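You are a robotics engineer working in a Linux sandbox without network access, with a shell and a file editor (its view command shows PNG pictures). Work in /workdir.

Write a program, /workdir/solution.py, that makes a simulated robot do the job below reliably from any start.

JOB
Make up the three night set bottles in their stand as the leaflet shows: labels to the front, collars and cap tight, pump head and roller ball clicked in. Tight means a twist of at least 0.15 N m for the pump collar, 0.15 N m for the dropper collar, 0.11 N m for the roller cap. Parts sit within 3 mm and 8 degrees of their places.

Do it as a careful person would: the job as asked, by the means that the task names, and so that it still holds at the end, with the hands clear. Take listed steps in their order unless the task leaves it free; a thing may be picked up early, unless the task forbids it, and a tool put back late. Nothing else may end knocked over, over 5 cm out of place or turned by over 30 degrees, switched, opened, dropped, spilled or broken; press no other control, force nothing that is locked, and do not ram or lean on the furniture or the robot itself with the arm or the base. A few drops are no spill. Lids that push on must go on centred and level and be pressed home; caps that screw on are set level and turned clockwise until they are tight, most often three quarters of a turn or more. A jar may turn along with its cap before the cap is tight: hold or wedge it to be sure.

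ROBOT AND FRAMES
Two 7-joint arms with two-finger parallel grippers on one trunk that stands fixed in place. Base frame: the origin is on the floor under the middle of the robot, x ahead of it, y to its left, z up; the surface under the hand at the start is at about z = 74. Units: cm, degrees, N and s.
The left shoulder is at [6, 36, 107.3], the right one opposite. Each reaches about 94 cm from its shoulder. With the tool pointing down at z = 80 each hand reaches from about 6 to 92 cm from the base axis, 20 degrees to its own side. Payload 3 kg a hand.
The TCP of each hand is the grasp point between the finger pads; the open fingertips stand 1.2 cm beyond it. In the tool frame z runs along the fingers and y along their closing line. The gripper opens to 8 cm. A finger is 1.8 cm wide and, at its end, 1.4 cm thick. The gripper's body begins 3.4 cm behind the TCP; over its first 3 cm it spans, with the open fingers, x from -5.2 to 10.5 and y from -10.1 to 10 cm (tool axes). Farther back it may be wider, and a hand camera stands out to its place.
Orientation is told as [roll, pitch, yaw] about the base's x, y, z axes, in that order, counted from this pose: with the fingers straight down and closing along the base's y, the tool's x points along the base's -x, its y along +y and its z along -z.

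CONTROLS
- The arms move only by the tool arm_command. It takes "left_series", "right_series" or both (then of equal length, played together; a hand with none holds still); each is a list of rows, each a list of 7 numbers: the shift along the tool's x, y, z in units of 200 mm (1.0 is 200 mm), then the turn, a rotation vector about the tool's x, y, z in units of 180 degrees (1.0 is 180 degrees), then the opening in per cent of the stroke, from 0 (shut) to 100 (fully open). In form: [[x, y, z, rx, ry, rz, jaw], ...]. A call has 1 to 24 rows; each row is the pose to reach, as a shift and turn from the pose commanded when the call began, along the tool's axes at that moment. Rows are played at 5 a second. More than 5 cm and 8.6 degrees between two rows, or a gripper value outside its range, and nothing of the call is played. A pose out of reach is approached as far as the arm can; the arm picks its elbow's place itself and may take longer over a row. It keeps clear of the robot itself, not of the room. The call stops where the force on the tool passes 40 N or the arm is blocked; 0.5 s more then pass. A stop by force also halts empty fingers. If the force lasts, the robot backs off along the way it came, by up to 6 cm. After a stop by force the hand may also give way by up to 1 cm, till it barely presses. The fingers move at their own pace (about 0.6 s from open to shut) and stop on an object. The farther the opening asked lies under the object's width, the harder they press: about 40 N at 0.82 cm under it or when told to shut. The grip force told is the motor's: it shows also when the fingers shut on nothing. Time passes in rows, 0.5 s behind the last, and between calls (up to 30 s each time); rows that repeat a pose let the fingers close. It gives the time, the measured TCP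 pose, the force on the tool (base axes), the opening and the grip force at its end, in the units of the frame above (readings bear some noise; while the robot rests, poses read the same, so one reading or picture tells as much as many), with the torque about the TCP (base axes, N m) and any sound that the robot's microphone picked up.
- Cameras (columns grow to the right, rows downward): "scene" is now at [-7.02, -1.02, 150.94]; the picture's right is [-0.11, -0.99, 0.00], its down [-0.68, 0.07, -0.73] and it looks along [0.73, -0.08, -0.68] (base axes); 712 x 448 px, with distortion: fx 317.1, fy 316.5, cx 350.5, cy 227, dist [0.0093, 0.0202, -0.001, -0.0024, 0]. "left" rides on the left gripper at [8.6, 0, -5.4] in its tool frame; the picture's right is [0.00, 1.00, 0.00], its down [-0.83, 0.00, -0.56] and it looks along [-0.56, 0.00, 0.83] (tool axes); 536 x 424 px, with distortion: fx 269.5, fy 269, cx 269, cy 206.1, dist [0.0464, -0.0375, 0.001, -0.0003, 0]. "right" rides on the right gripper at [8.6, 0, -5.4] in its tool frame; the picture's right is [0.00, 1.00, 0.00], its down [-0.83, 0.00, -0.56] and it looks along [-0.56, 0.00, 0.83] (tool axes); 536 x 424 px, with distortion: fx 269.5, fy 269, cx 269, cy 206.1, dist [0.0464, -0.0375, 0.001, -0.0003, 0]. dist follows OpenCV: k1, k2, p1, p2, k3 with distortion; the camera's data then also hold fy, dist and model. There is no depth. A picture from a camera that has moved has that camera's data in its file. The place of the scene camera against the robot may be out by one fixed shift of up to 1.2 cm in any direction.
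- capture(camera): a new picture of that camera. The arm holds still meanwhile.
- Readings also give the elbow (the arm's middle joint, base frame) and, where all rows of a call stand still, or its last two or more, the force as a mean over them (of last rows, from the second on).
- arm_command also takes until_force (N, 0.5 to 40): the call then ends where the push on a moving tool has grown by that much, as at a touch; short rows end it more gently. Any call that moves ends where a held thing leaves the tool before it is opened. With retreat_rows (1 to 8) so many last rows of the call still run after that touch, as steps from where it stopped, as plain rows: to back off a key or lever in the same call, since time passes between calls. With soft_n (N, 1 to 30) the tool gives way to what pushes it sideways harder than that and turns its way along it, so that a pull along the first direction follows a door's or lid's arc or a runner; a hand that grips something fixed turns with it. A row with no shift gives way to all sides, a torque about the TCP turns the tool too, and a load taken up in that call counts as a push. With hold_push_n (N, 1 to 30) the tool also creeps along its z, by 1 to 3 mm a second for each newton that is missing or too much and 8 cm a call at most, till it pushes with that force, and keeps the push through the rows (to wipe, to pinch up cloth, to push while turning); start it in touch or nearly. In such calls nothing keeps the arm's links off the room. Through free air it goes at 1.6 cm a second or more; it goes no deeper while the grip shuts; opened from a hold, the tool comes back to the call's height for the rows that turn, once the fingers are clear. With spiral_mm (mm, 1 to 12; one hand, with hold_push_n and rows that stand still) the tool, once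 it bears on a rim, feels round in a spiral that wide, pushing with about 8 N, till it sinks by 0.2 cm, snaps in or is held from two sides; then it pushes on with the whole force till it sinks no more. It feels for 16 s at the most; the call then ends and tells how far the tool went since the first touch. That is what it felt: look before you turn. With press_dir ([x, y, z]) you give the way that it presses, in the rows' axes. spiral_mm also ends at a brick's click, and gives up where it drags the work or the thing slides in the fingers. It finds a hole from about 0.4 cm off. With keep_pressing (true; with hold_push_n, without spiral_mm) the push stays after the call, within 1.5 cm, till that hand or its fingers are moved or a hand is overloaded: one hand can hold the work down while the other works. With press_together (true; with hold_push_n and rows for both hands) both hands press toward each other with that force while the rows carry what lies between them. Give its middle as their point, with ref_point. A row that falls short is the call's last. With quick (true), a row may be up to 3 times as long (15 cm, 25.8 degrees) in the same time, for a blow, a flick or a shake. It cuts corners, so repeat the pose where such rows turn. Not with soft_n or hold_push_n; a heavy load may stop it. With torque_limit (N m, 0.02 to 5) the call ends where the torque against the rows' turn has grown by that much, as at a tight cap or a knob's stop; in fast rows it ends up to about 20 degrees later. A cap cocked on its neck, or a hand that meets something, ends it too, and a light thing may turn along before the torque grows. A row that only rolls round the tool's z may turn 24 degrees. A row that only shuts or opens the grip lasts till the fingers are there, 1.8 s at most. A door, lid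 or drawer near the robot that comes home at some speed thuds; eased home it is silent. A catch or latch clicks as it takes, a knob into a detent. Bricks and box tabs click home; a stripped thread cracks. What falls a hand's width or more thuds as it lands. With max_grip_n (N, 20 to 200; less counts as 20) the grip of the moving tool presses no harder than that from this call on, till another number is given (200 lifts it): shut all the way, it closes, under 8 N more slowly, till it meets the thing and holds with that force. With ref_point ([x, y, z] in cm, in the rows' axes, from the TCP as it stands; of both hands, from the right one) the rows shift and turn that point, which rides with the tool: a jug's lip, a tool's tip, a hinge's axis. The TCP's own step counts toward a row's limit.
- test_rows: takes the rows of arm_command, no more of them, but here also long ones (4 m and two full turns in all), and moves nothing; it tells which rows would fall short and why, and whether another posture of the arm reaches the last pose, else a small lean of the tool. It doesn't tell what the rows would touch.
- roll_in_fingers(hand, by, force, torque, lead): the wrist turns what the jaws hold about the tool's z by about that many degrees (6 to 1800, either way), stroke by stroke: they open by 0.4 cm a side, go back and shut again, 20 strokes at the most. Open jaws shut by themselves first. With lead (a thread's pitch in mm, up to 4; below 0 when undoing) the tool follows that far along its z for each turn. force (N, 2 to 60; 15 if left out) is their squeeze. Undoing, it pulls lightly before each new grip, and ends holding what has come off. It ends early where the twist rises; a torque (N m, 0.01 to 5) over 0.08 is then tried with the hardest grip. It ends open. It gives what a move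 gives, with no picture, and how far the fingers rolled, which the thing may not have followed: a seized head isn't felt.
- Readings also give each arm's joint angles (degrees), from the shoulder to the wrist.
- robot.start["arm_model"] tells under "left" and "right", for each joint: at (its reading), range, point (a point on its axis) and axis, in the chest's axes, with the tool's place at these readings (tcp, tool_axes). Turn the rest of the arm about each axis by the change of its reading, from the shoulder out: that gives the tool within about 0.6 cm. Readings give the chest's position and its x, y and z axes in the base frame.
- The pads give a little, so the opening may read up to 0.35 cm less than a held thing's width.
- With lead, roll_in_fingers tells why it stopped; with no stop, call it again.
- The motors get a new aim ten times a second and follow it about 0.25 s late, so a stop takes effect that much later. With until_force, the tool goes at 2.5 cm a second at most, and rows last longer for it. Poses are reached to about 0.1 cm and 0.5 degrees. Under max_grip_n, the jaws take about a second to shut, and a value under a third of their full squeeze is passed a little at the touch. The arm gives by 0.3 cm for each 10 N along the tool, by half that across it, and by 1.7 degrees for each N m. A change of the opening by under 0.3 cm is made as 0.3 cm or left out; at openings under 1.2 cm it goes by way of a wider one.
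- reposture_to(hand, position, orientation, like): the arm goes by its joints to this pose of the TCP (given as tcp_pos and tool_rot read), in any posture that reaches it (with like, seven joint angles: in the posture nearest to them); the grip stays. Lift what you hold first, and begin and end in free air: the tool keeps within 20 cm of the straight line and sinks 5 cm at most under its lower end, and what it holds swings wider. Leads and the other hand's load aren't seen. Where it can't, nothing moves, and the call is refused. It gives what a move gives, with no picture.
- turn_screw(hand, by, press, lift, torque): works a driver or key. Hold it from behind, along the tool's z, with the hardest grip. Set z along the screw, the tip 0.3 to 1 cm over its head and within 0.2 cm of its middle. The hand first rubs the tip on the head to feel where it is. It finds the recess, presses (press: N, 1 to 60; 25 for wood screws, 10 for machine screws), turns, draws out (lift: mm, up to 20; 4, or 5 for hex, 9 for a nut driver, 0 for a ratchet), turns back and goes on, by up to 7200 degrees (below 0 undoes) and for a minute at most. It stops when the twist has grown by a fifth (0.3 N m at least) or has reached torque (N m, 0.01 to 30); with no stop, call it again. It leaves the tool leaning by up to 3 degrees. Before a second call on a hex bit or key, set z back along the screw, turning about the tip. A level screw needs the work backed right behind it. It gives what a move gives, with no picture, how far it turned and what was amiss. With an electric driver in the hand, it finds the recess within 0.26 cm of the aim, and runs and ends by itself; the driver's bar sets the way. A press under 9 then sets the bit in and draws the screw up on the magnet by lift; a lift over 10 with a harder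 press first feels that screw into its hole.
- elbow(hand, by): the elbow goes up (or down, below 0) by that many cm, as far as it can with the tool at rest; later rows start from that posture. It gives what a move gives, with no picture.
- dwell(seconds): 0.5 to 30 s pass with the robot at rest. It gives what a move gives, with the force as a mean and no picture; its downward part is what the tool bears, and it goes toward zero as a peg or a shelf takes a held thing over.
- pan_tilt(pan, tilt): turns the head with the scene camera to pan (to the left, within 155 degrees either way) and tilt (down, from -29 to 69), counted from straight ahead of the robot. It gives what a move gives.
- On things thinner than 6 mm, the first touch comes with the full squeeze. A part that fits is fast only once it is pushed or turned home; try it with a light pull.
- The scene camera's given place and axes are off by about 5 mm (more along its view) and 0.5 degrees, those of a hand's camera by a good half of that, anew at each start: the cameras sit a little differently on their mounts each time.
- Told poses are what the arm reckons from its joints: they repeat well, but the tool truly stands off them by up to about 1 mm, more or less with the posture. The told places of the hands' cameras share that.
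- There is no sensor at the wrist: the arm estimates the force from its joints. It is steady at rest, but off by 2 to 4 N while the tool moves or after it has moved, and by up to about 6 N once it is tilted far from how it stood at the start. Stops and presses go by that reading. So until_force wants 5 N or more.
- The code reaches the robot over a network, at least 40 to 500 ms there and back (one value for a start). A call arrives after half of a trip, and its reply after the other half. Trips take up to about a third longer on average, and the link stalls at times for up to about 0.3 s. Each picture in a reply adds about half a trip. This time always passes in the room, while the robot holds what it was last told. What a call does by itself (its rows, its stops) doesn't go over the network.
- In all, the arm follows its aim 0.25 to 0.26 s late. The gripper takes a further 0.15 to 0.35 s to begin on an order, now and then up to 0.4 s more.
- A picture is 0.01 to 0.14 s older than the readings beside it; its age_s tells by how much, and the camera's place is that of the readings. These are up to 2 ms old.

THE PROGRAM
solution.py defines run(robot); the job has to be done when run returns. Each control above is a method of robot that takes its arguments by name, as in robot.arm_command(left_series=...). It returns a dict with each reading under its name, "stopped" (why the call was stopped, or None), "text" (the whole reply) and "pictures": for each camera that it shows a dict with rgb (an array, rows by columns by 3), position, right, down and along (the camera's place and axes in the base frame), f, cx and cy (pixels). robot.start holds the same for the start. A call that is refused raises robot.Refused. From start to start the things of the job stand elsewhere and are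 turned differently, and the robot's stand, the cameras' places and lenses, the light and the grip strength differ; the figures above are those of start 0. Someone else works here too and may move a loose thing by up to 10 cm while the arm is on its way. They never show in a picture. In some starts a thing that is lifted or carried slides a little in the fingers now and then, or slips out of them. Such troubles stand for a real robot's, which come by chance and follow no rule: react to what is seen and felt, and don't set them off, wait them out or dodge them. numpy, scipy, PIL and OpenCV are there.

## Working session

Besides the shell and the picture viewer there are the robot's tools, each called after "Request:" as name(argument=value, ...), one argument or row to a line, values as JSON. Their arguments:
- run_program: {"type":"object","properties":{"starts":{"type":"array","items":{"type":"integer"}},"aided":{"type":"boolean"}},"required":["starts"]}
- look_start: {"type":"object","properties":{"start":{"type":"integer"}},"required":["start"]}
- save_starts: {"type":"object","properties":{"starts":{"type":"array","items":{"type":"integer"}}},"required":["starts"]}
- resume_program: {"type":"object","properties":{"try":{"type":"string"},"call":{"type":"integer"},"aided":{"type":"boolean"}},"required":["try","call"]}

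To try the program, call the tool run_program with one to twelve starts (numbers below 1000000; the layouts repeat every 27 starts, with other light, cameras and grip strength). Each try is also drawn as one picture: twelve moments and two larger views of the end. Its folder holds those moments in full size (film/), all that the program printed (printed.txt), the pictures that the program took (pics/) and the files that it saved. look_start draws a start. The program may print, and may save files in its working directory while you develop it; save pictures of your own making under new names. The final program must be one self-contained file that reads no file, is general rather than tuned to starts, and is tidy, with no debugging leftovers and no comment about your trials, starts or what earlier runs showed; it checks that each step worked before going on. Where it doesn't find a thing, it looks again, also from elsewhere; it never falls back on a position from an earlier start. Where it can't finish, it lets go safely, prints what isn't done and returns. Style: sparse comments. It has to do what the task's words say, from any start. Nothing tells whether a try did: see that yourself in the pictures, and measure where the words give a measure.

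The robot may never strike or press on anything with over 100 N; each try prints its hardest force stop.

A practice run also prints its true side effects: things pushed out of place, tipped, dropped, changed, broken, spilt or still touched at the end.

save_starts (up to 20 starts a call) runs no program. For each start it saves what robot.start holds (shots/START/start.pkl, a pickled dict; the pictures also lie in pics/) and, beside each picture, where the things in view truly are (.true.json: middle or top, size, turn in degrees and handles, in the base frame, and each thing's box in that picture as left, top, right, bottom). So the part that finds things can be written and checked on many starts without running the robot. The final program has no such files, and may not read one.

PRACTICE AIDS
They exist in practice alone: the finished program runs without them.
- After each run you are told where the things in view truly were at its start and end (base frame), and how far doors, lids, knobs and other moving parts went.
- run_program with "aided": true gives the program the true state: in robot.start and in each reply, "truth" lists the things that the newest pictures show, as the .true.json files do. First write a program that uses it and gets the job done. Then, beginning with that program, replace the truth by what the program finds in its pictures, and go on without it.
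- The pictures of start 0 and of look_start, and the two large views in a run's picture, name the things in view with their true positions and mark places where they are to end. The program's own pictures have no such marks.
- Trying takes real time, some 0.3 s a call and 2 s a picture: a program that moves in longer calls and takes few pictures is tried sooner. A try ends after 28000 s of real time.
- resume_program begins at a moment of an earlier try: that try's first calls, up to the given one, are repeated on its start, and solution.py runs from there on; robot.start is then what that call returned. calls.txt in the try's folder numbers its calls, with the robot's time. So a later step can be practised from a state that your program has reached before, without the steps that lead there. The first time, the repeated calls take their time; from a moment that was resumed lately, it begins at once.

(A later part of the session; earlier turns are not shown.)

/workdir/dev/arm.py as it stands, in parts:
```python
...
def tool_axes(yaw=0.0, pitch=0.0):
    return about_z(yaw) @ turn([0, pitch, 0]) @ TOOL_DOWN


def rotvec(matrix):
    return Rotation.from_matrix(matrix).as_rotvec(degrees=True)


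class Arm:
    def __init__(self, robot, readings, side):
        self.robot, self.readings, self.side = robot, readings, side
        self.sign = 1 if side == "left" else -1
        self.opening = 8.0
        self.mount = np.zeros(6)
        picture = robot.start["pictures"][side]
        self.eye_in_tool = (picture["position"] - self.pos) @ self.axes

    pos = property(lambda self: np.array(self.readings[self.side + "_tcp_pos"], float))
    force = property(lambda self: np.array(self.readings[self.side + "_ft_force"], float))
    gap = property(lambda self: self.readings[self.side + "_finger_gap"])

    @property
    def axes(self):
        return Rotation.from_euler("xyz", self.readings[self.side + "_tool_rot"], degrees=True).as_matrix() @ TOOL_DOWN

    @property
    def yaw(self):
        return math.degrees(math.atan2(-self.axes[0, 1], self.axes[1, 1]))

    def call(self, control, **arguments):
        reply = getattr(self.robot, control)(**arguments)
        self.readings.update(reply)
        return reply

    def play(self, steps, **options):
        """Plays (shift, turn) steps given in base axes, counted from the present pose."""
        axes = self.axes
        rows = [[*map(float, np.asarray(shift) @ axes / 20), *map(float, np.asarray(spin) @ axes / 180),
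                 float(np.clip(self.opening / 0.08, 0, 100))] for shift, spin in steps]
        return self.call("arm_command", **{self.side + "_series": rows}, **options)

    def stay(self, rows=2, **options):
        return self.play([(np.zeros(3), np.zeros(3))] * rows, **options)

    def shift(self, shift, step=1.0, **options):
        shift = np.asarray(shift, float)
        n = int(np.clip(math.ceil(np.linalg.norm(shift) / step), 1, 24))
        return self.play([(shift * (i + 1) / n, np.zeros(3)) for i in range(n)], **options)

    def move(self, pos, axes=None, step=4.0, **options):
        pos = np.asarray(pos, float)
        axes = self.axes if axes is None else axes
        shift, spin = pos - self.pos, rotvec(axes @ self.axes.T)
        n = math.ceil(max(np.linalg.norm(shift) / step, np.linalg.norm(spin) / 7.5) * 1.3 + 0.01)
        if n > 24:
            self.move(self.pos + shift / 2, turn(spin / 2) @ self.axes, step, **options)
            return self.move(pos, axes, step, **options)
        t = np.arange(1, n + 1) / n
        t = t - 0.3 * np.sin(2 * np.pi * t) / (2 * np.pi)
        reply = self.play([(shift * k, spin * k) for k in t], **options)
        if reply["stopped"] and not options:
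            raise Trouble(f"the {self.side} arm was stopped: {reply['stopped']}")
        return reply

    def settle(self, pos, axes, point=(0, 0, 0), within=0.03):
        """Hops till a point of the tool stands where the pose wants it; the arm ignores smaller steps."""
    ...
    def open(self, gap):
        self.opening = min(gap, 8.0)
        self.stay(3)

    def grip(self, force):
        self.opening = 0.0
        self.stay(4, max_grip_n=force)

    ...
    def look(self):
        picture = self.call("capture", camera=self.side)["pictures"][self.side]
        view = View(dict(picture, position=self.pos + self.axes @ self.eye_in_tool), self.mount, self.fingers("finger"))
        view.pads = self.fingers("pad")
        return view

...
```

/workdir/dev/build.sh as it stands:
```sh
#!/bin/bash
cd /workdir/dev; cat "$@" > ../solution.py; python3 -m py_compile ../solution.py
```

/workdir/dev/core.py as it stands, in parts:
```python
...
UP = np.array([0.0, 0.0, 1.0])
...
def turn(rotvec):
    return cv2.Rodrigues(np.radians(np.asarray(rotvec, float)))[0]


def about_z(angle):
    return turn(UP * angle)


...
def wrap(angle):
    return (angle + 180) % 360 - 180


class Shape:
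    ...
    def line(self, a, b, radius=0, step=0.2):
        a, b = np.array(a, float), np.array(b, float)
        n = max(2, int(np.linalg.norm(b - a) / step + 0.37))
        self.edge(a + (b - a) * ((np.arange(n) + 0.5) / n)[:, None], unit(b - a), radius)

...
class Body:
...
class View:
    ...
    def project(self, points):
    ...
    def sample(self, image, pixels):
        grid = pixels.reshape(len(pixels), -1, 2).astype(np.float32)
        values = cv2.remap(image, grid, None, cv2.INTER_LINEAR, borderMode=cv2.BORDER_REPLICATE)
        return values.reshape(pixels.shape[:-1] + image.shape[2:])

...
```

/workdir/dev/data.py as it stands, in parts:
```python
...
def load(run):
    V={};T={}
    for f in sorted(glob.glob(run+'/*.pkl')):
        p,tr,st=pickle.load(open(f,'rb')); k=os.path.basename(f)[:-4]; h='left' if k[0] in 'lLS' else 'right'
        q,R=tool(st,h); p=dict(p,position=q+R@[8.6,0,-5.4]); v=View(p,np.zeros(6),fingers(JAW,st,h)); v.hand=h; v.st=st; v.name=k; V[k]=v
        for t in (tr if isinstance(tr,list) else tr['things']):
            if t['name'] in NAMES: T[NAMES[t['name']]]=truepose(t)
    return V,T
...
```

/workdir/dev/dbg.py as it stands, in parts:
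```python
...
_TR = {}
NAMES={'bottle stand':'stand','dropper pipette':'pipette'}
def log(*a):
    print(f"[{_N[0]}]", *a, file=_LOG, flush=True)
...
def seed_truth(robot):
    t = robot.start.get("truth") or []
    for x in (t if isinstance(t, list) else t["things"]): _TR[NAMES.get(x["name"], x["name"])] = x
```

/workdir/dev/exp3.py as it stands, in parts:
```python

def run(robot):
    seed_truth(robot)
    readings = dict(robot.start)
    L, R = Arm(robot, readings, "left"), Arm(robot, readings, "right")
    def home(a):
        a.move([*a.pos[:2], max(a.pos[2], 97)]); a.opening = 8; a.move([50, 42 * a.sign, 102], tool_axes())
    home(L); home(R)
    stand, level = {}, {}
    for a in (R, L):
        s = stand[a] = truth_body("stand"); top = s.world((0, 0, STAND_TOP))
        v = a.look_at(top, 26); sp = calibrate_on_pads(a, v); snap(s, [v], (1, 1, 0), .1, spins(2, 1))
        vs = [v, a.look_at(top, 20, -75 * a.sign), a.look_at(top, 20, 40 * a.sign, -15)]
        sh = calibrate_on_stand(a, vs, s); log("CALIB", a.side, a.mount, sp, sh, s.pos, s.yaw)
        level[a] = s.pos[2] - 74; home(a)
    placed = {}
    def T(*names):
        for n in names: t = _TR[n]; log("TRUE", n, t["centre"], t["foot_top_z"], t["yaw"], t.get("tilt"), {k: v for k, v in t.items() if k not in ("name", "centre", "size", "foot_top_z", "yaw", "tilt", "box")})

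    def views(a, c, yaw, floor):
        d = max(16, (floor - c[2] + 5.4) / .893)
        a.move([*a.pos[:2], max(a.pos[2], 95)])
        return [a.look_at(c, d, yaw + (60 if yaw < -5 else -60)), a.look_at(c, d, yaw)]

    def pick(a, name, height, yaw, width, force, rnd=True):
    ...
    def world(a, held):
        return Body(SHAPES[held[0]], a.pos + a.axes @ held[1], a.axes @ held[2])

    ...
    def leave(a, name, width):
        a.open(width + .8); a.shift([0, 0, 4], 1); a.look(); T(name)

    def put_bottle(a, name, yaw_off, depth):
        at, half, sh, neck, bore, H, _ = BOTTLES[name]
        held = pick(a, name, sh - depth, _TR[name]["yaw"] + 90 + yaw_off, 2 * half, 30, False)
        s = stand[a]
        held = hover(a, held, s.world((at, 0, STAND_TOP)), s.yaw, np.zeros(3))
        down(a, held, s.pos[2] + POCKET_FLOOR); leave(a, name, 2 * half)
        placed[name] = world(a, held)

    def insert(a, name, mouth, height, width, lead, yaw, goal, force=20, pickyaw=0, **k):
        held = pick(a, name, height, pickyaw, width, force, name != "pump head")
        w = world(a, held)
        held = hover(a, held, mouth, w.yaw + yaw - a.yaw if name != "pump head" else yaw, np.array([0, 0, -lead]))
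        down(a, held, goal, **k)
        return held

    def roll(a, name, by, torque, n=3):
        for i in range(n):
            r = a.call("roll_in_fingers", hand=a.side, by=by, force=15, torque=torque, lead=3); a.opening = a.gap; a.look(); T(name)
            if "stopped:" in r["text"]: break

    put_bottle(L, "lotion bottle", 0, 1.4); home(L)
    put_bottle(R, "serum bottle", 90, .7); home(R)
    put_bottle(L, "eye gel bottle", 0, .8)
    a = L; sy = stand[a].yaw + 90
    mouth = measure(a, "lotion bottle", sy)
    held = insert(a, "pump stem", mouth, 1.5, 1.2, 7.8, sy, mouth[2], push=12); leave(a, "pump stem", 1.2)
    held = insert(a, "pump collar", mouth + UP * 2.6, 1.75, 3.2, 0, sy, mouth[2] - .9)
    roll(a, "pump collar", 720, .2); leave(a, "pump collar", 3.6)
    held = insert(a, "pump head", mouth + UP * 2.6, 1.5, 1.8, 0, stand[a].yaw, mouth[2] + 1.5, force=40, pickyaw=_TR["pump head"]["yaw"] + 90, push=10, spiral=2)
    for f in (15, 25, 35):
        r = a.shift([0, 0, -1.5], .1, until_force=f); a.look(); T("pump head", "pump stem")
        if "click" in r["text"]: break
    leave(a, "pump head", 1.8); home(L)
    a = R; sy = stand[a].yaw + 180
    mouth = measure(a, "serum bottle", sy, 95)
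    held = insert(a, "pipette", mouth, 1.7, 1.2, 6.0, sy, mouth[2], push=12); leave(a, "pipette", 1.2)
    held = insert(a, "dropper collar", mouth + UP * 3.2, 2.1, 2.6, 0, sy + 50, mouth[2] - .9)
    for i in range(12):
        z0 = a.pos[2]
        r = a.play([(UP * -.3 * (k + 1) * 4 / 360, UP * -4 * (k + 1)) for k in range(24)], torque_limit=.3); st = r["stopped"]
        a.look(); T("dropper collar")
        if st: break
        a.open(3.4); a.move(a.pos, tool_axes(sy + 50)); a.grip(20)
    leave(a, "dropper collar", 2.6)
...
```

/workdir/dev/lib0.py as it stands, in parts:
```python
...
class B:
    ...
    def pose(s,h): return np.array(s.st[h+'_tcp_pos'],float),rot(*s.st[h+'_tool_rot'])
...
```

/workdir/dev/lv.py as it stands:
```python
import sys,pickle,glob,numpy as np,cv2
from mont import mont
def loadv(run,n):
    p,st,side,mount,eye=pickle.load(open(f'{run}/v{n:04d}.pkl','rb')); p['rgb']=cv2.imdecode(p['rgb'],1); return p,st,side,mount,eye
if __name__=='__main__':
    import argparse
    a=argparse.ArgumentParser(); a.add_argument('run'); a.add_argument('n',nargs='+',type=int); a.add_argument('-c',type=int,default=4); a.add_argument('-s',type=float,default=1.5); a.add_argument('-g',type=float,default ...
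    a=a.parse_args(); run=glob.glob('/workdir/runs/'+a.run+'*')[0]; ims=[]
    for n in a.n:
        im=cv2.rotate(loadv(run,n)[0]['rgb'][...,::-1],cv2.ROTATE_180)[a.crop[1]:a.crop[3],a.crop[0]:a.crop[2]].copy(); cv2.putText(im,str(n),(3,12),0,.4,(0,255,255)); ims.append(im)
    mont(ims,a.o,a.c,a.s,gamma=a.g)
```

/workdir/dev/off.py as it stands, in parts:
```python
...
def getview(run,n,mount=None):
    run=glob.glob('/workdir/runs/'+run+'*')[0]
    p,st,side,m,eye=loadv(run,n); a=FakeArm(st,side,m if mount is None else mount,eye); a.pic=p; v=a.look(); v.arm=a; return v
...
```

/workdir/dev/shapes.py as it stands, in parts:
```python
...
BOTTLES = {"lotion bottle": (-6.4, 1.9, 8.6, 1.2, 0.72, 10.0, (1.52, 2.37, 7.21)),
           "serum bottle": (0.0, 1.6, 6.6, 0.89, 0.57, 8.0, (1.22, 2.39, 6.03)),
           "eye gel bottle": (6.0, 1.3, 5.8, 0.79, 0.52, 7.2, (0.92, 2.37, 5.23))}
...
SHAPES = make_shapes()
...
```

View /workdir/m.png

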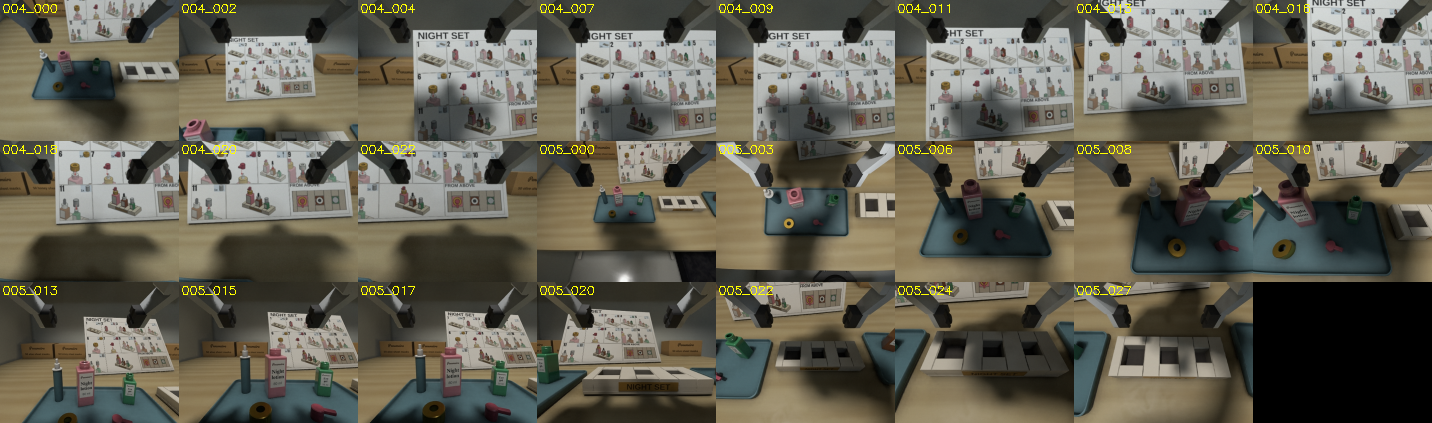

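```bash
cd /workdir && python3 - <<'EOF'
import cv2,numpy as np
def L(n): return (255*(cv2.rotate(cv2.imread(f'runs/004_start22/pics/{n}_left.png'),cv2.ROTATE_180)/255.)**.75).astype(np.uint8)
a=L('009')[95:330,110:536]; b=L('020')[110:250,100:526]
cv2.imwrite('m.png',cv2.resize(np.vstack([a,b]),None,fx=3,fy=3,interpolation=cv2.INTER_CUBIC))
EOF
```

```text
(no output)
```

View /workdir/m.png

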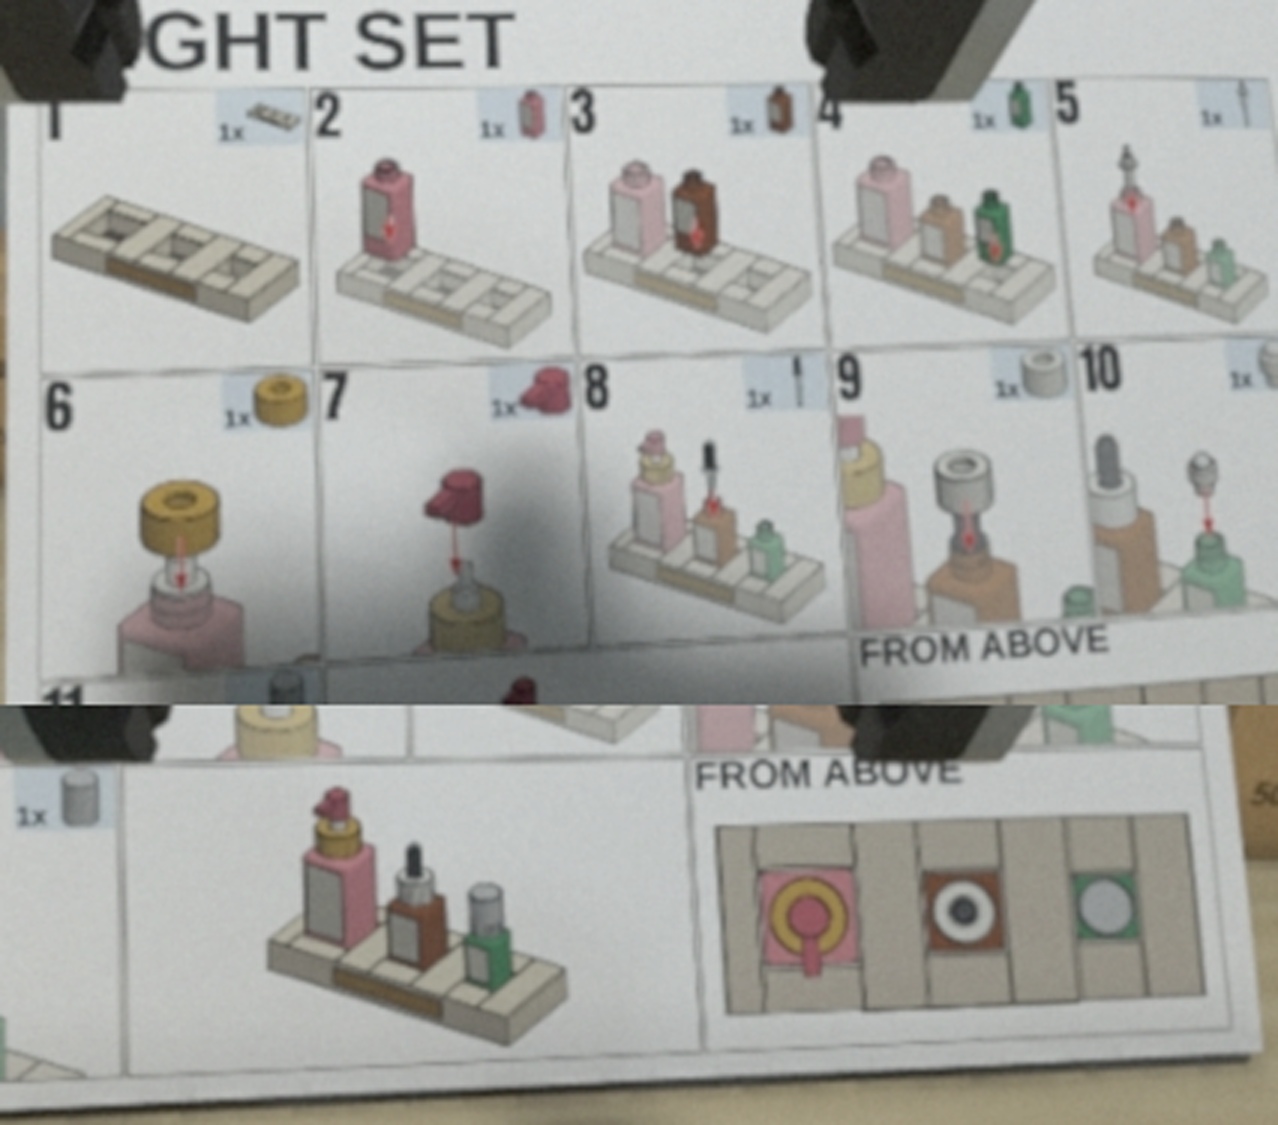

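```bash
cd /workdir/dev && python3 - <<'EOF'
s=open('arm.py').read()
s=s.replace('''        picture = robot.start["pictures"][side]
        self.eye_in_tool = (picture["position"] - self.pos) @ self.axes
''','''        picture = robot.start["pictures"].get(side)
        self.eye_in_tool = (picture["position"] - self.pos) @ self.axes if picture else np.array([8.6, 0, -5.4])
''')
s=s.replace('''    @property
    def yaw(self):
        return math.degrees(math.atan2(-self.axes[0, 1], self.axes[1, 1]))
''','''    @property
    def yaw(self):
        return self.wrist_yaw(self.pos, self.axes)

    def middle_yaw(self, pos):
        return math.degrees(math.atan2(pos[1] - 36 * self.sign, pos[0] - 6)) - 45 * self.sign

    def wrist_yaw(self, pos, axes):
        """The tool's yaw, counted the way round that the wrist can get there."""
        middle = self.middle_yaw(pos)
        return middle + wrap(math.degrees(math.atan2(-axes[0, 1], axes[1, 1])) - middle)
''')
s=s.replace('''        shift, spin = pos - self.pos, rotvec(axes @ self.axes.T)
        n = math.ceil(max(np.linalg.norm(shift) / step, np.linalg.norm(spin) / 7.5) * 1.3 + 0.01)
        if n > 24:
            self.move(self.pos + shift / 2, turn(spin / 2) @ self.axes, step, **options)
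''','''        shift, spin = pos - self.pos, rotvec(axes @ self.axes.T)
        swing = self.wrist_yaw(pos, axes) - self.yaw
        n = math.ceil(max(np.linalg.norm(shift) / step, max(np.linalg.norm(spin), abs(swing)) / 7.5) * 1.3 + 0.01)
        if n > 24:
            self.move(self.pos + shift / 2, about_z(swing / 2) @ self.axes, step, **options)
''')
open('arm.py','w').write(s)
s=open('dbg.py').read()
s+='''def guard(f):
    def run(robot):
        try: f(robot)
        except Exception as e:
            import traceback; log(traceback.format_exc()); print("CRASH", repr(e)[:200])
    return run
'''
open('dbg.py','w').write(s)
s=open('exp3.py').read()
s=s.replace('def run(robot):','@guard\ndef run(robot):')
i=s.index('    home(L); home(R)\n'); j=s.index('    placed = {}')
s=s[:i]+'''    _TR.update(TR0); seed_truth(robot)
    R.mount = np.array([-0.238, -0.24, 0.147, -0.035, -0.379, 0.246]); L.mount = np.array([0.023, 0.031, -0.457, 0.149, 0.103, -0.105])
    L.eye_in_tool, R.eye_in_tool = EYES
    stand = {R: Body(SHAPES["stand"], [72.921, 4.227, 73.98], about_z(-94.236)), L: Body(SHAPES["stand"], [72.92, 4.178, 74.012], about_z(-94.346))}
    level = {R: -.02, L: .012}
'''+s[j:]
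s=s.replace('    placed = {}','    placed = {n: Body(SHAPES[n], stand[L].world((v[0], 0, .8)), stand[L].axes) for n, v in BOTTLES.items()}')
i=s.index('    put_bottle(L, "lotion bottle"'); j=s.index('    held = insert(a, "pump collar"')
s=s[:i]+'''    a = L; sy = stand[a].yaw + 90; mouth = stand[a].world((-6.4, 0, 10.82)); a.opening = 0
    a.shift([0, 0, .5]); a.settle(np.array([73.47, 10.55, 87.5]), a.axes); a.grip(40)
    for f in (15, 25, 35):
        r = a.shift([0, 0, -2.0], .1, until_force=f); a.look(); T("pump stem")
        if _TR["pump stem"]["foot_top_z"][0] < 77.3: break
    leave(a, "pump stem", 1.2)
    if _TR["pump stem"]["foot_top_z"][0] > 77.3: return
'''+s[j:]
import pickle,json
from lv import loadv
p,st,side,m,eL=loadv('/workdir/runs/011_start3',128); eR=loadv('/workdir/runs/011_start3',68)[4]
th={}
import glob
for f in glob.glob('/workdir/shots/3/pics/*.true.json'):
    t=json.load(open(f))
    for x in (t if isinstance(t,list) else t['things']): th[{'bottle stand':'stand','dropper pipette':'pipette'}.get(x['name'],x['name'])]=x
s=f'TR0 = {th!r}\nEYES = np.array({eL.tolist()}), np.array({eR.tolist()})\n'+s
open('exp4.py','w').write(s); print(eL,eR)
EOF
./build.sh core.py shapes.py arm.py calib.py dbg.py exp4.py; sed -n 126,131p ../runs/011_start3/calls.txt | cut -c1-150
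```

```text
[ 8.61 -0.01 -5.35] [ 8.63  0.14 -5.43]
126 196.2 s arm_command
127 199.1 s arm_command
128 199.2 s capture
129 216.4 s arm_command
130 217.8 s arm_command
131 217.9 s capture
```

Request:
resume_program(
  try="011_start3",
  call=128,
  aided=true,
)

```text
start 3: the program ran to its end; ended at 219 s after 12 calls; force stops 0; side effects: none; picture: runs/012_start3/film.png
truly, at the start (base frame, cm): bottle stand middle [72.9, 4.2, 75.4], turned -94.0 degrees; lotion bottle middle [76.0, 34.5, 79.4], turned -76.0 degrees; serum bottle middle [77.2, -14.7, 78.4], turned -104.0 degrees; eye gel bottle middle [76.0, 24.0, 78.0], turned -102.0 degrees; pump stem middle [76.5, 41.0, 79.8], turned -90.0 degrees; dropper pipette middle [79.5, -31.5, 79.2], turned -84.0 degrees; pump collar middle [69.0, 37.0, 75.3], turned -90.0 degrees; pump head middle [69.2, 27.8, 75.3], turned -20.0 degrees; dropper collar middle [70.6, -18.9, 75.3], turned -84.0 degrees; roller ball middle [72.6, -32.3, 75.7], turned -84.0 degrees; roller cap middle [75.2, -24.5, 76.0], turned -84.0 degrees; left serum tray middle [73.0, 31.5, 78.2], turned -90.0 degrees; right serum tray middle [75.0, -22.5, 77.3], turned -84.0 degrees
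truly, at the end (base frame, cm): bottle stand middle [72.9, 4.2, 75.4], turned -94.0 degrees; lotion bottle middle [73.4, 10.6, 79.8], turned -94.0 degrees; serum bottle middle [72.9, 4.2, 78.8], turned -94.0 degrees; eye gel bottle middle [72.5, -1.8, 78.4], turned -94.0 degrees; pump stem middle [73.5, 10.6, 83.1], turned -75.0 degrees; dropper pipette middle [79.5, -31.5, 79.2], turned -84.0 degrees; pump collar middle [69.0, 37.0, 75.3], turned -90.0 degrees; pump head middle [69.2, 27.8, 75.3], turned -20.0 degrees; dropper collar middle [70.6, -18.9, 75.3], turned -84.0 degrees; roller ball middle [72.6, -32.3, 75.7], turned -84.0 degrees; roller cap middle [75.2, -24.5, 76.0], turned -84.0 degrees; left serum tray middle [73.0, 31.5, 78.2], turned -90.0 degrees; night set leaflet middle [105.0, 15.0, 87.3], turned -88.0 degrees; right serum tray middle [75.0, -22.5, 77.3], turned -84.0 degrees
```

```bash
cd /workdir && cat runs/012_start3/log.txt | sed -E 's/ +/ /g' | cut -c1-230; python3 - <<'EOF'
import json
t=json.load(open('/workdir/shots/3/pics/000_scene.true.json'))
for x in (t if isinstance(t,list) else t['things']): print({k:v for k,v in x.items() if k!='box'})
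EOF
```

```text
[1] 200s l arm_1 p[73.43 10.49 87.74] r[0.0, 0.1, -4.4] F[-1.4, 0.2, 1.1] Tz0.05 g1.08/18.6
[2] 201s l arm_2 p[73.49 10.53 87.48] r[0.0, 0.1, -4.4] F[-0.1, -0.8, 1.1] Tz-0.05 g1.08/18.3
[3] 202s l arm_4 {'max_grip_n': 40} p[73.5 10.52 87.48] r[0.0, 0.1, -4.4] F[-0.1, -0.7, 1.0] Tz-0.06 g1.08/32.4
[4] 206s l arm_20 {'until_force': 15} p[73.63 10.53 87.26] r[-0.1, 0.1, -4.3] F[-2.3, -1.5, 1.6] Tz-0.06 g1.05/31.8 stopped in row 13 (left hand): the force on the tool changed by as much as was asked; the commanded pose now lies 
[5] capture left
[5] TRUE pump stem [73.6, 10.5, 83.1] [77.9, 88.3] -76.0 1 {}
[6] 210s l arm_20 {'until_force': 25} p[73.62 10.54 87.21] r[-0.2, 0.0, -4.2] F[-1.0, 0.5, 1.9] Tz-0.06 g1.08/31.6 stopped in row 18 (left hand): the force on the tool changed by as much as was asked; the commanded pose now lies o
[7] capture left
[7] TRUE pump stem [73.5, 10.5, 83.1] [77.9, 88.3] -77.0 2 {}
[8] 214s l arm_20 {'until_force': 35} p[73.77 10.5 87.14] r[-0.1, -0.4, -4.0] F[-6.0, 2.4, 34.0] Tz0.12 g1.08/32.2
[9] capture left
[9] TRUE pump stem [73.6, 10.5, 83.1] [77.8, 88.3] -77.0 2 {}
[10] 217s l arm_3 p[73.83 10.51 87.24] r[0.0, -0.3, -4.0] F[-2.0, 0.2, 0.5] Tz-0.13 g2.08/0.1
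[11] 219s l arm_4 p[73.53 10.56 89.14] r[-0.1, 0.2, -4.0] F[-1.0, 1.2, -0.6] Tz-0.16 g2.08/0.1
[12] capture left
[12] TRUE pump stem [73.5, 10.6, 83.1] [77.9, 88.3] -75.0 0 {}
{'name': 'bottle stand', 'centre': [72.9, 4.2, 75.4], 'size': [20.0, 7.6, 2.8], 'yaw': -94.0, 'tilt': 0, 'foot_top_z': [74.0, 76.8]}
{'name': 'lotion bottle', 'centre': [76.0, 34.5, 79.4], 'size': [3.8, 3.8, 10.0], 'yaw': -76.0, 'tilt': 0, 'foot_top_z': [74.4, 84.4]}
{'name': 'serum bottle', 'centre': [77.2, -14.7, 78.4], 'size': [3.2, 3.2, 8.0], 'yaw': -104.0, 'tilt': 0, 'foot_top_z': [74.4, 82.4]}
{'name': 'eye gel bottle', 'centre': [76.0, 24.0, 78.0], 'size': [2.6, 2.6, 7.2], 'yaw': -102.0, 'tilt': 0, 'foot_top_z': [74.4, 81.6]}
{'name': 'pump stem', 'centre': [76.5, 41.0, 79.8], 'size': [2.3, 2.3, 10.4], 'yaw': -90.0, 'tilt': 0, 'foot_top_z': [74.6, 85.0]}
{'name': 'dropper pipette', 'centre': [79.5, -31.5, 79.2], 'size': [1.7, 1.7, 9.2], 'yaw': -84.0, 'tilt': 0, 'foot_top_z': [74.6, 83.8]}
{'name': 'pump collar', 'centre': [69.0, 37.0, 75.3], 'size': [3.2, 3.2, 1.8], 'yaw': -90.0, 'tilt': 0, 'foot_top_z': [74.4, 76.2]}
{'name': 'pump head', 'centre': [69.2, 27.8, 75.3], 'size': [1.8, 3.3, 1.8], 'yaw': -20.0, 'tilt': 0, 'foot_top_z': [74.4, 76.2]}
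{'name': 'dropper collar', 'centre': [70.6, -18.9, 75.3], 'size': [2.6, 2.6, 1.8], 'yaw': -84.0, 'tilt': 0, 'foot_top_z': [74.4, 76.2]}
{'name': 'roller ball', 'centre': [72.6, -32.3, 75.7], 'size': [1.5, 1.5, 2.2], 'yaw': -84.0, 'tilt': 0, 'foot_top_z': [74.6, 76.8]}
{'name': 'roller cap', 'centre': [75.2, -24.5, 76.0], 'size': [2.4, 2.4, 3.2], 'yaw': -84.0, 'tilt': 0, 'foot_top_z': [74.4, 77.6]}
{'name': 'left serum tray', 'centre': [73.0, 31.5, 78.2], 'size': [27.0, 16.0, 8.4], 'yaw': -90.0, 'tilt': 0, 'foot_top_z': [74.0, 82.4]}
{'name': 'right serum tray', 'centre': [75.0, -22.5, 77.3], 'size': [27.0, 16.0, 6.6], 'yaw': -84.0, 'tilt': 0, 'foot_top_z': [74.0, 80.6]}
```

```bash
cd /workdir && python3 -c "
import cv2; im=cv2.imread('runs/011_start3/film.png'); print(im.shape); h=im.shape[0]; cv2.imwrite('m.png', im[int(h*.56):])"; cat runs/012_start3/printed.txt | head; ls runs/012_start3
```

```text
(1000, 1280, 3)
calls.txt
film
film.png
log.txt
pics
printed.txt
solution.py
v0005.pkl
v0007.pkl
v0009.pkl
v0012.pkl
```

View /workdir/m.png

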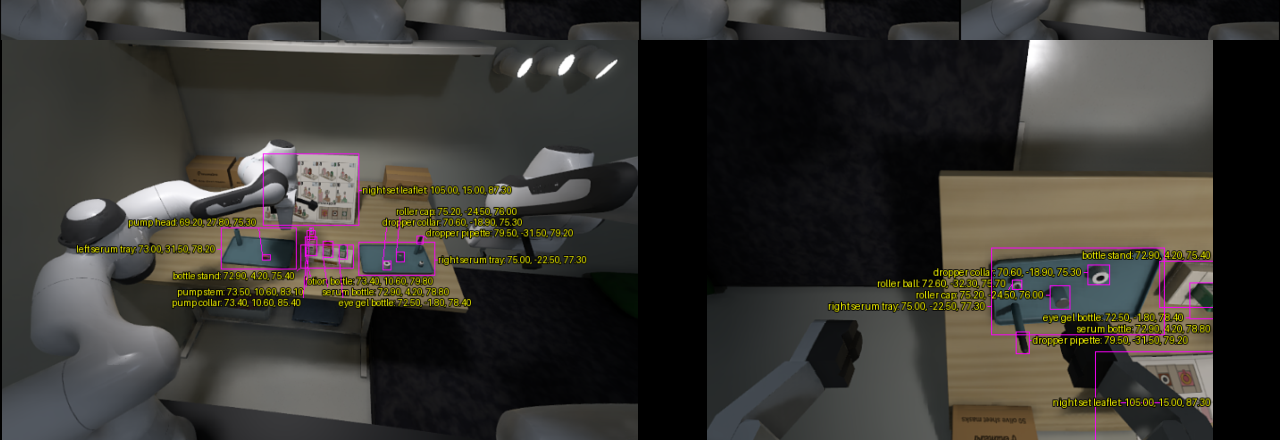

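```bash
cd /workdir/dev && cat > t10.py <<'EOF'
PARTS=['core.py','shapes.py','arm.py','calib.py']
exec(open('/workdir/dev/off.py').read())
import sys
for run,n,hz in (('011_start3',118,1.44),('011_start13',None,None),('011_start20',None,None)):
    if n is None:
        import re
        t=open(glob.glob('/workdir/runs/'+run)[0]+'/log.txt').read()
        m=re.search(r'grasp \[(.*?)\]\n(?:(?!grasp).*\n)*?\[(\d+)\] HELD pump stem',t); n=int(m.group(2)); hz=float(m.group(1).split()[2])
    v=getview(run,n); a=v.arm
    ys=np.arange(-1.5,1.5,.01); zs=np.arange(-1,8.5,.01)
    P=np.stack(np.broadcast_arrays(0*ys[None,:],ys[None,:],(zs+hz)[:,None]),-1)
    im=v.sample(v.rgb,v.project(a.pos+P@a.axes.T))
    im=(255*(im[...,::-1]/255.)**.6).astype(np.uint8).copy()
    for z in range(0,9): cv2.line(im,(0,100+z*100),(25,100+z*100),(0,255,255)); cv2.putText(im,str(z),(3,97+z*100),0,.5,(0,255,255))
    globals().setdefault('ims',[]).append(im)
cv2.imwrite('/workdir/m.png',np.hstack(ims))
EOF
python3 t10.py
```

```text
(no output)
```

View /workdir/m.png

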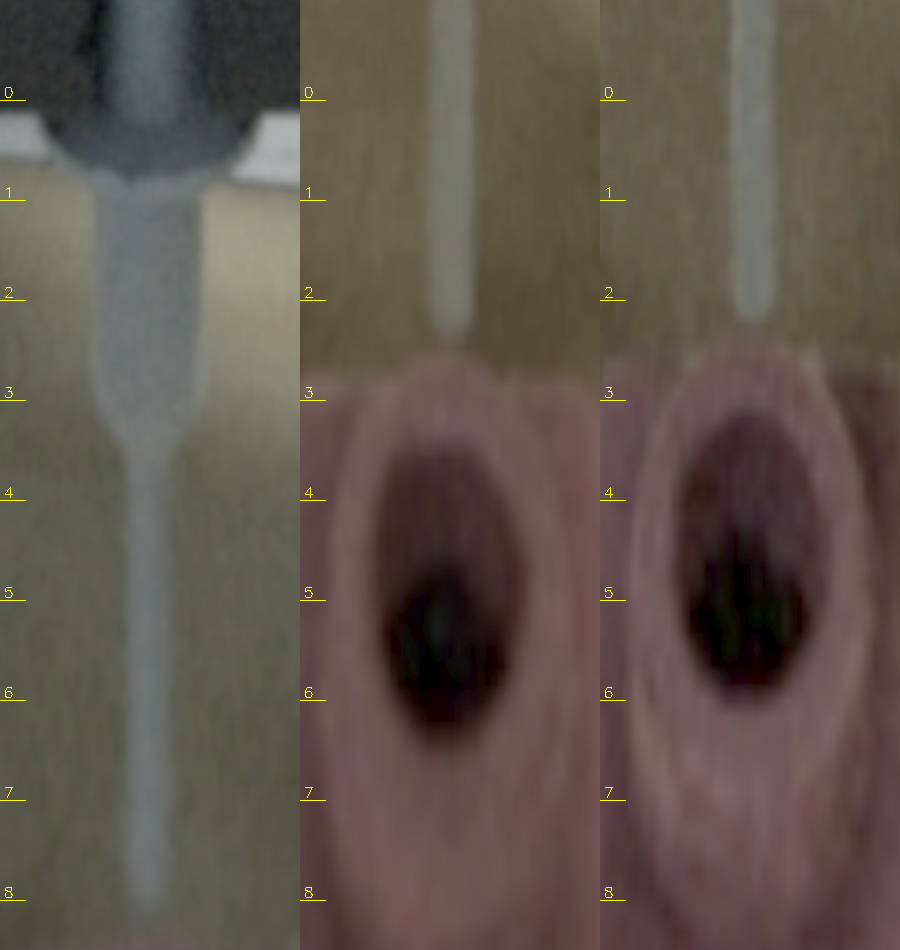

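```bash
cd /workdir/dev && python3 - <<'EOF'
s=open('exp4.py').read()
i=s.index('    for f in (15, 25, 35):\n        r = a.shift([0, 0, -2.0]'); j=s.index('    a = R; sy = stand[a].yaw + 180')
s=s[:i]+'''    p0 = a.pos; done = lambda: _TR["pump stem"]["foot_top_z"][0] < 77.3
    a.move(p0, tool_axes(85))
    for k in range(3):
        a.play([(np.zeros(3), UP * -4 * (i + 1)) for i in range(23)], hold_push_n=6); a.look(); T("pump stem")
    a.move(p0, tool_axes(sy)); a.settle(p0, tool_axes(sy))
    if not done(): a.stay(2, hold_push_n=30, spiral_mm=2); a.look(); T("pump stem")
    if not done():
        a.move(p0 + UP * 2.5, tool_axes(sy)); a.open(3); a.look(); T("pump stem")
    leave(a, "pump stem", 1.2); home(L)
'''+s[j:]
open('exp4.py','w').write(s)
EOF
./build.sh core.py shapes.py arm.py calib.py dbg.py exp4.py
cat > sl.sh <<'EOF'
#!/bin/bash
# short log
grep -E "^\[[0-9]+\] [A-Zgh]|roll0|spiral|hold_push|torque_limit|sound|click|Error|reach|${2:-zzzz}" /workdir/runs/$1*/log.txt | sed -E 's/ +/ /g; s/the commanded pose.*//; s/the force on the tool changed by as much as was asked/F/; s/ \{\}$//; s/\((left|right) hand\)//' | cut -c1-260
EOF
chmod +x sl.sh
```

```text
(no output)
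```

Request:
resume_program(
  try="011_start3",
  call=128,
  aided=true,
)

```text
start 3: the program ran to its end; ended at 286 s after 42 calls; force stops 0; side effects: none; picture: runs/013_start3/film.png
truly, at the start (base frame, cm): bottle stand middle [72.9, 4.2, 75.4], turned -94.0 degrees; lotion bottle middle [76.0, 34.5, 79.4], turned -76.0 degrees; serum bottle middle [77.2, -14.7, 78.4], turned -104.0 degrees; eye gel bottle middle [76.0, 24.0, 78.0], turned -102.0 degrees; pump stem middle [76.5, 41.0, 79.8], turned -90.0 degrees; dropper pipette middle [79.5, -31.5, 79.2], turned -84.0 degrees; pump collar middle [69.0, 37.0, 75.3], turned -90.0 degrees; pump head middle [69.2, 27.8, 75.3], turned -20.0 degrees; dropper collar middle [70.6, -18.9, 75.3], turned -84.0 degrees; roller ball middle [72.6, -32.3, 75.7], turned -84.0 degrees; roller cap middle [75.2, -24.5, 76.0], turned -84.0 degrees; left serum tray middle [73.0, 31.5, 78.2], turned -90.0 degrees; right serum tray middle [75.0, -22.5, 77.3], turned -84.0 degrees
truly, at the end (base frame, cm): bottle stand middle [72.9, 4.2, 75.4], turned -94.0 degrees; lotion bottle middle [73.4, 10.5, 79.8], turned -94.0 degrees; serum bottle middle [72.9, 4.2, 78.8], turned -94.0 degrees; eye gel bottle middle [72.5, -1.8, 78.4], turned -94.0 degrees; pump stem middle [73.5, 10.6, 83.1], turned -82.0 degrees; dropper pipette middle [79.6, -31.6, 79.2], turned -73.0 degrees; pump collar middle [69.0, 37.0, 75.3], turned -90.0 degrees; pump head middle [69.2, 27.8, 75.3], turned -20.0 degrees; dropper collar middle [70.6, -19.0, 75.3], turned -84.0 degrees; roller ball middle [72.6, -32.3, 75.7], turned -84.0 degrees; roller cap middle [75.2, -24.5, 76.0], turned -84.0 degrees; right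 serum tray middle [75.0, -22.5, 77.3], turned -84.0 degrees; left serum tray middle [73.0, 31.5, 78.2], turned -90.0 degrees
CRASH Trouble('the right arm was stopped: stopped in row 4 (right hand): the held thing left the tool; the commanded pose is now the measured one')
```

```bash
cd /workdir/dev && ./sl.sh 013
```

```text
[5] 211s l arm_23 {'hold_push_n': 6} p[73.54 10.51 87.23] r[0.3, 0.0, -7.0] F[-1.5, 1.6, 6.8] Tz0.05 g1.05/32.2
[6] TRUE pump stem [73.6, 10.5, 83.1] [77.9, 88.3] -79.0 1
[7] 217s l arm_23 {'hold_push_n': 6} p[73.53 10.52 87.21] r[0.4, 0.0, -98.9] F[-4.1, -0.3, 5.1] Tz-0.01 g1.08/32.2
[8] TRUE pump stem [73.6, 10.5, 83.1] [77.9, 88.3] -171.0 1
[9] 222s l arm_23 {'hold_push_n': 6} p[73.5 10.56 87.2 ] r[0.1, 0.2, 168.9] F[0.4, -0.3, 6.3] Tz-0.08 g1.08/31.8
[10] TRUE pump stem [73.5, 10.5, 83.1] [77.9, 88.3] 97.0 0
[16] 250s l arm_2 {'hold_push_n': 30, 'spiral_mm': 2} p[73.59 10.52 87.17] r[0.1, -0.2, -5.4] F[0.1, 0.2, 8.8] Tz-0.13 g1.08/32.1 the left tool went since the first touch: [0.07, -0.03, -0.02]
[17] TRUE pump stem [73.5, 10.5, 83.1] [77.9, 88.3] -80.0 1
[20] TRUE pump stem [73.5, 10.6, 83.1] [77.9, 88.4] -82.0 2
[23] TRUE pump stem [73.5, 10.6, 83.1] [77.9, 88.4] -82.0 2
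[30] BOTTLE serum bottle [-0.014 0.011 0.836] mouth [0.015 0.039 8.836] 0.8350159525871277
[30] TRUE serum bottle [72.9, 4.2, 78.8] [74.8, 82.8] -94.0 0
[36] PICK pipette share 0.8649214506149292 [ 79.567 -31.525 80.614] d [ 0.067 -0.025 0.034] -83.99999999999997
[40] grasp [0.004 0.045 1.666]
[42] Traceback (most recent call last):
```

```bash
cd /workdir/dev && grep -E "^\[(39|40|41|42)\]  " ../runs/013_start3/log.txt | sed -E 's/ +/ /g' | cut -c1-250; for s in 13 20; do ./sl.sh 011_start$s | grep -E "HELD|DOWN|SPIRAL|spiral" | cut -c1-150 | head -22; done
```

```text
[39] 282s r arm_2 p[ 79.56 -31.53 82.26] r[0.2, 0.0, -0.3] F[-0.6, 1.6, -1.2] Tz0.12 g2.59/0.0
[40] 284s r arm_4 {'max_grip_n': 20} p[ 79.57 -31.57 82.28] r[0.0, 0.0, -0.3] F[-1.5, 1.0, 0.6] Tz0.07 g1.19/19.7
[41] 285s r arm_4 p[ 79.57 -31.54 84.24] r[0.0, 0.0, -0.3] F[-2.2, 1.5, -2.1] Tz-0.03 g1.19/19.9
[42] 286s r arm_6 p[ 79.6 -31.57 90.84] r[0.0, -0.1, -0.3] F[-0.2, 0.7, -0.7] Tz0.08 g0.0/2.6 stopped in row 4 (right hand): the held thing left the tool; the commanded pose is now the measured one
[35] HELD lotion bottle moved [-0.072 0.013 -0.004] [-0. 0.2 0. ] score 0.59 0.61 gap 3.8
[40] DOWN lotion bottle left 0.09
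[41] DOWN lotion bottle left 0.09
[61] HELD serum bottle moved [-0.057 -0.008 -0.055] [ 0.1 -0.5 -0. ] score 0.69 0.74 gap 3.2
[65] DOWN serum bottle left 0.08
[66] DOWN serum bottle left 0.08
[86] HELD eye gel bottle moved [ 0.041 -0.017 -0.1 ] [ 0.3 -0.4 -0.1] score 0.65 0.82 gap 2.59
[90] DOWN eye gel bottle left 0.02
[113] HELD pump stem moved [-0.14 0.017 0.045] [ 0.2 -0.5 0. ] score 0.54 0.55 gap 1.12
[119] DOWN pump stem left 0.99
[121] 221s l arm_2 {'hold_push_n': 12, 'spiral_mm': 3} p[71.63 11.86 87.25] r[0.1, 0.1, 3.4] F[2.8, -0.5, 4.9] Tz-0.02 g1.12/16.4 the left tool went s
[121] SPIRAL pump stem left 0.94
[122] DOWN pump stem left 0.98
[140] HELD pump collar moved [ 0.081 -0.003 -0.247] [ 0. 3.9 -0. ] score 0.49 0.45 gap 3.17
[144] DOWN pump collar left 0.6
[146] 275s l arm_2 {'hold_push_n': 8, 'spiral_mm': 3} p[71.79 11.8 86.12] r[0.6, -0.2, 3.2] F[3.4, 0.7, 4.5] Tz0.01 g3.17/16.6 the left tool went sinc
[146] SPIRAL pump collar left 0.43
[147] DOWN pump collar left 0.45
[34] HELD lotion bottle moved [ 0.022 -0.034 -0.055] [-0.1 -0.1 -0.1] score 0.55 0.8 gap 3.8
[37] DOWN lotion bottle left 0.03
[38] DOWN lotion bottle left 0.03
[58] HELD serum bottle moved [ 0.003 0.004 -0.103] [-0. -0.2 0. ] score 0.64 0.67 gap 3.2
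[63] DOWN serum bottle left 1.7
[65] 125s r arm_2 {'hold_push_n': 8, 'spiral_mm': 3} p[71.8 0.34 80.66] r[-0.8, -0.6, 87.1] F[1.5, 0.7, 0.5] Tz0.19 g3.2/24.9 the right tool went sinc
[65] SPIRAL serum bottle left 0.06
[66] DOWN serum bottle left 0.06
[86] HELD eye gel bottle moved [ 0.049 -0.025 -0.106] [-0. -1. -0.] score 0.63 0.82 gap 2.6
[91] DOWN eye gel bottle left 1.69
[93] 173s l arm_2 {'hold_push_n': 8, 'spiral_mm': 3} p[71.69 -5.57 79.83] r[0.1, 0.0, -3.1] F[-1.4, 0.1, 1.1] Tz0.19 g2.6/24.6 the left tool went sinc
[93] SPIRAL eye gel bottle left 0.0
[94] DOWN eye gel bottle left 0.0
[118] HELD pump stem moved [-0.125 -0.007 0.023] [0.1 0.6 0. ] score 0.57 0.57 gap 1.11
[122] DOWN pump stem left 0.89
[124] 240s l arm_2 {'hold_push_n': 12, 'spiral_mm': 3} p[72.06 6.83 87.24] r[-0.1, -0.1, -4.5] F[2.0, -1.7, 8.2] Tz0.02 g1.11/18.6 the left tool went 
[124] SPIRAL pump stem left 0.78
[125] DOWN pump stem left 0.78
[143] HELD pump collar moved [-0.034 -0.013 0.052] [ 0. -1. -0.] score 0.47 0.54 gap 3.07
[149] DOWN pump collar left 1.59
[151] 283s l arm_2 {'hold_push_n': 8, 'spiral_mm': 3} p[72.38 6.71 86.45] r[0.3, 0.5, -3.3] F[-1.7, -0.2, 0.9] Tz0.12 g3.07/17.3 the left tool went si
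[151] SPIRAL pump collar left 0.7
```

```bash
cd /workdir/dev && python3 - <<'EOF'
s=open('exp4.py').read()
i=s.index('    p0 = a.pos; done'); j=s.index('    a = R; sy = stand[a].yaw + 180')
s=s[:i]+'''    leave(a, "pump stem", 1.2); home(L)
'''+s[j:]
s=s.replace('''        held = pick(a, name, height, pickyaw, width, force, name != "pump head")
''','''        for k in range(3):
            try: held = pick(a, name, height, pickyaw, width, force, name != "pump head"); break
            except Trouble as e: log("SLIP", e); a.open(8); a.look(); T(name)
''')
s=s.replace('insert(a, "pipette", mouth, 1.7, 1.2, 6.0, sy, mouth[2], push=12)','insert(a, "pipette", mouth, 1.7, 1.2, 6.0, sy, mouth[2], force=30, push=12)')
open('exp4.py','w').write(s)
EOF
./build.sh core.py shapes.py arm.py calib.py dbg.py exp4.py
```

```text
(no output)
```

Request:
resume_program(
  try="011_start3",
  call=128,
  aided=true,
)

```text
start 3: the program ran to its end; ended at 244 s after 30 calls; force stops 0; side effects: serum pipette is still touched; picture: runs/014_start3/film.png
truly, at the start (base frame, cm): bottle stand middle [72.9, 4.2, 75.4], turned -94.0 degrees; lotion bottle middle [76.0, 34.5, 79.4], turned -76.0 degrees; serum bottle middle [77.2, -14.7, 78.4], turned -104.0 degrees; eye gel bottle middle [76.0, 24.0, 78.0], turned -102.0 degrees; pump stem middle [76.5, 41.0, 79.8], turned -90.0 degrees; dropper pipette middle [79.5, -31.5, 79.2], turned -84.0 degrees; pump collar middle [69.0, 37.0, 75.3], turned -90.0 degrees; pump head middle [69.2, 27.8, 75.3], turned -20.0 degrees; dropper collar middle [70.6, -18.9, 75.3], turned -84.0 degrees; roller ball middle [72.6, -32.3, 75.7], turned -84.0 degrees; roller cap middle [75.2, -24.5, 76.0], turned -84.0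 degrees; left serum tray middle [73.0, 31.5, 78.2], turned -90.0 degrees; right serum tray middle [75.0, -22.5, 77.3], turned -84.0 degrees
truly, at the end (base frame, cm): bottle stand middle [72.9, 4.2, 75.4], turned -94.0 degrees; lotion bottle middle [73.4, 10.6, 79.8], turned -95.0 degrees; serum bottle middle [72.9, 4.2, 78.8], turned -94.0 degrees; eye gel bottle middle [72.5, -1.8, 78.4], turned -94.0 degrees; pump stem middle [73.5, 10.6, 83.1], turned -75.0 degrees; dropper pipette middle [72.9, 4.1, 87.8], turned 3.0 degrees; pump collar middle [69.0, 37.0, 75.3], turned -90.0 degrees; pump head middle [69.2, 27.8, 75.3], turned -20.0 degrees; dropper collar middle [70.6, -18.9, 75.3], turned -84.0 degrees; roller cap middle [75.2, -24.5, 76.0], turned -84.0 degrees; right serum tray middle [75.0, -22.5, 77.3], turned -84.0 degrees; left serum tray middle [73.0, 31.5, 78.2], turned -90.0 degrees; night set leaflet middle [105.0, 15.0, 87.3], turned -88.0 degrees
CRASH TypeError('<run_path>.run.<locals>.down() argument after ** must be a mapping, not int')
```

```bash
cd /workdir/dev && ./sl.sh 014
```

```text
[6] TRUE pump stem [73.5, 10.6, 83.1] [77.9, 88.3] -75.0 1
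[13] BOTTLE serum bottle [0.025 0.02 0.913] mouth [0.058 0.033 8.913] 0.8065136671066284
[13] TRUE serum bottle [72.9, 4.2, 78.8] [74.8, 82.8] -94.0 0
[19] PICK pipette share 0.8475270867347717 [ 79.588 -31.54 80.612] d [ 0.088 -0.04 0.032] -83.99999999999997
[23] grasp [-0.006 0.007 1.628]
[28] HELD pipette moved [-0.002 0.009 -0.135] [-0. 3. 0.] score 0.62 0.73 gap 1.19
[30] hover miss [0.003 0.01 0.259]
[30] Traceback (most recent call last):
TypeError: <run_path>.run.<locals>.down() argument after ** must be a mapping, not int
```

```bash
cd /workdir/dev && sed -i 's/        for k in range(3):\n            try/XX/; s/^        for k in range(3):$/        for _ in range(3):/' exp4.py && ./build.sh core.py shapes.py arm.py calib.py dbg.py exp4.py
```

```text
(no output)
```

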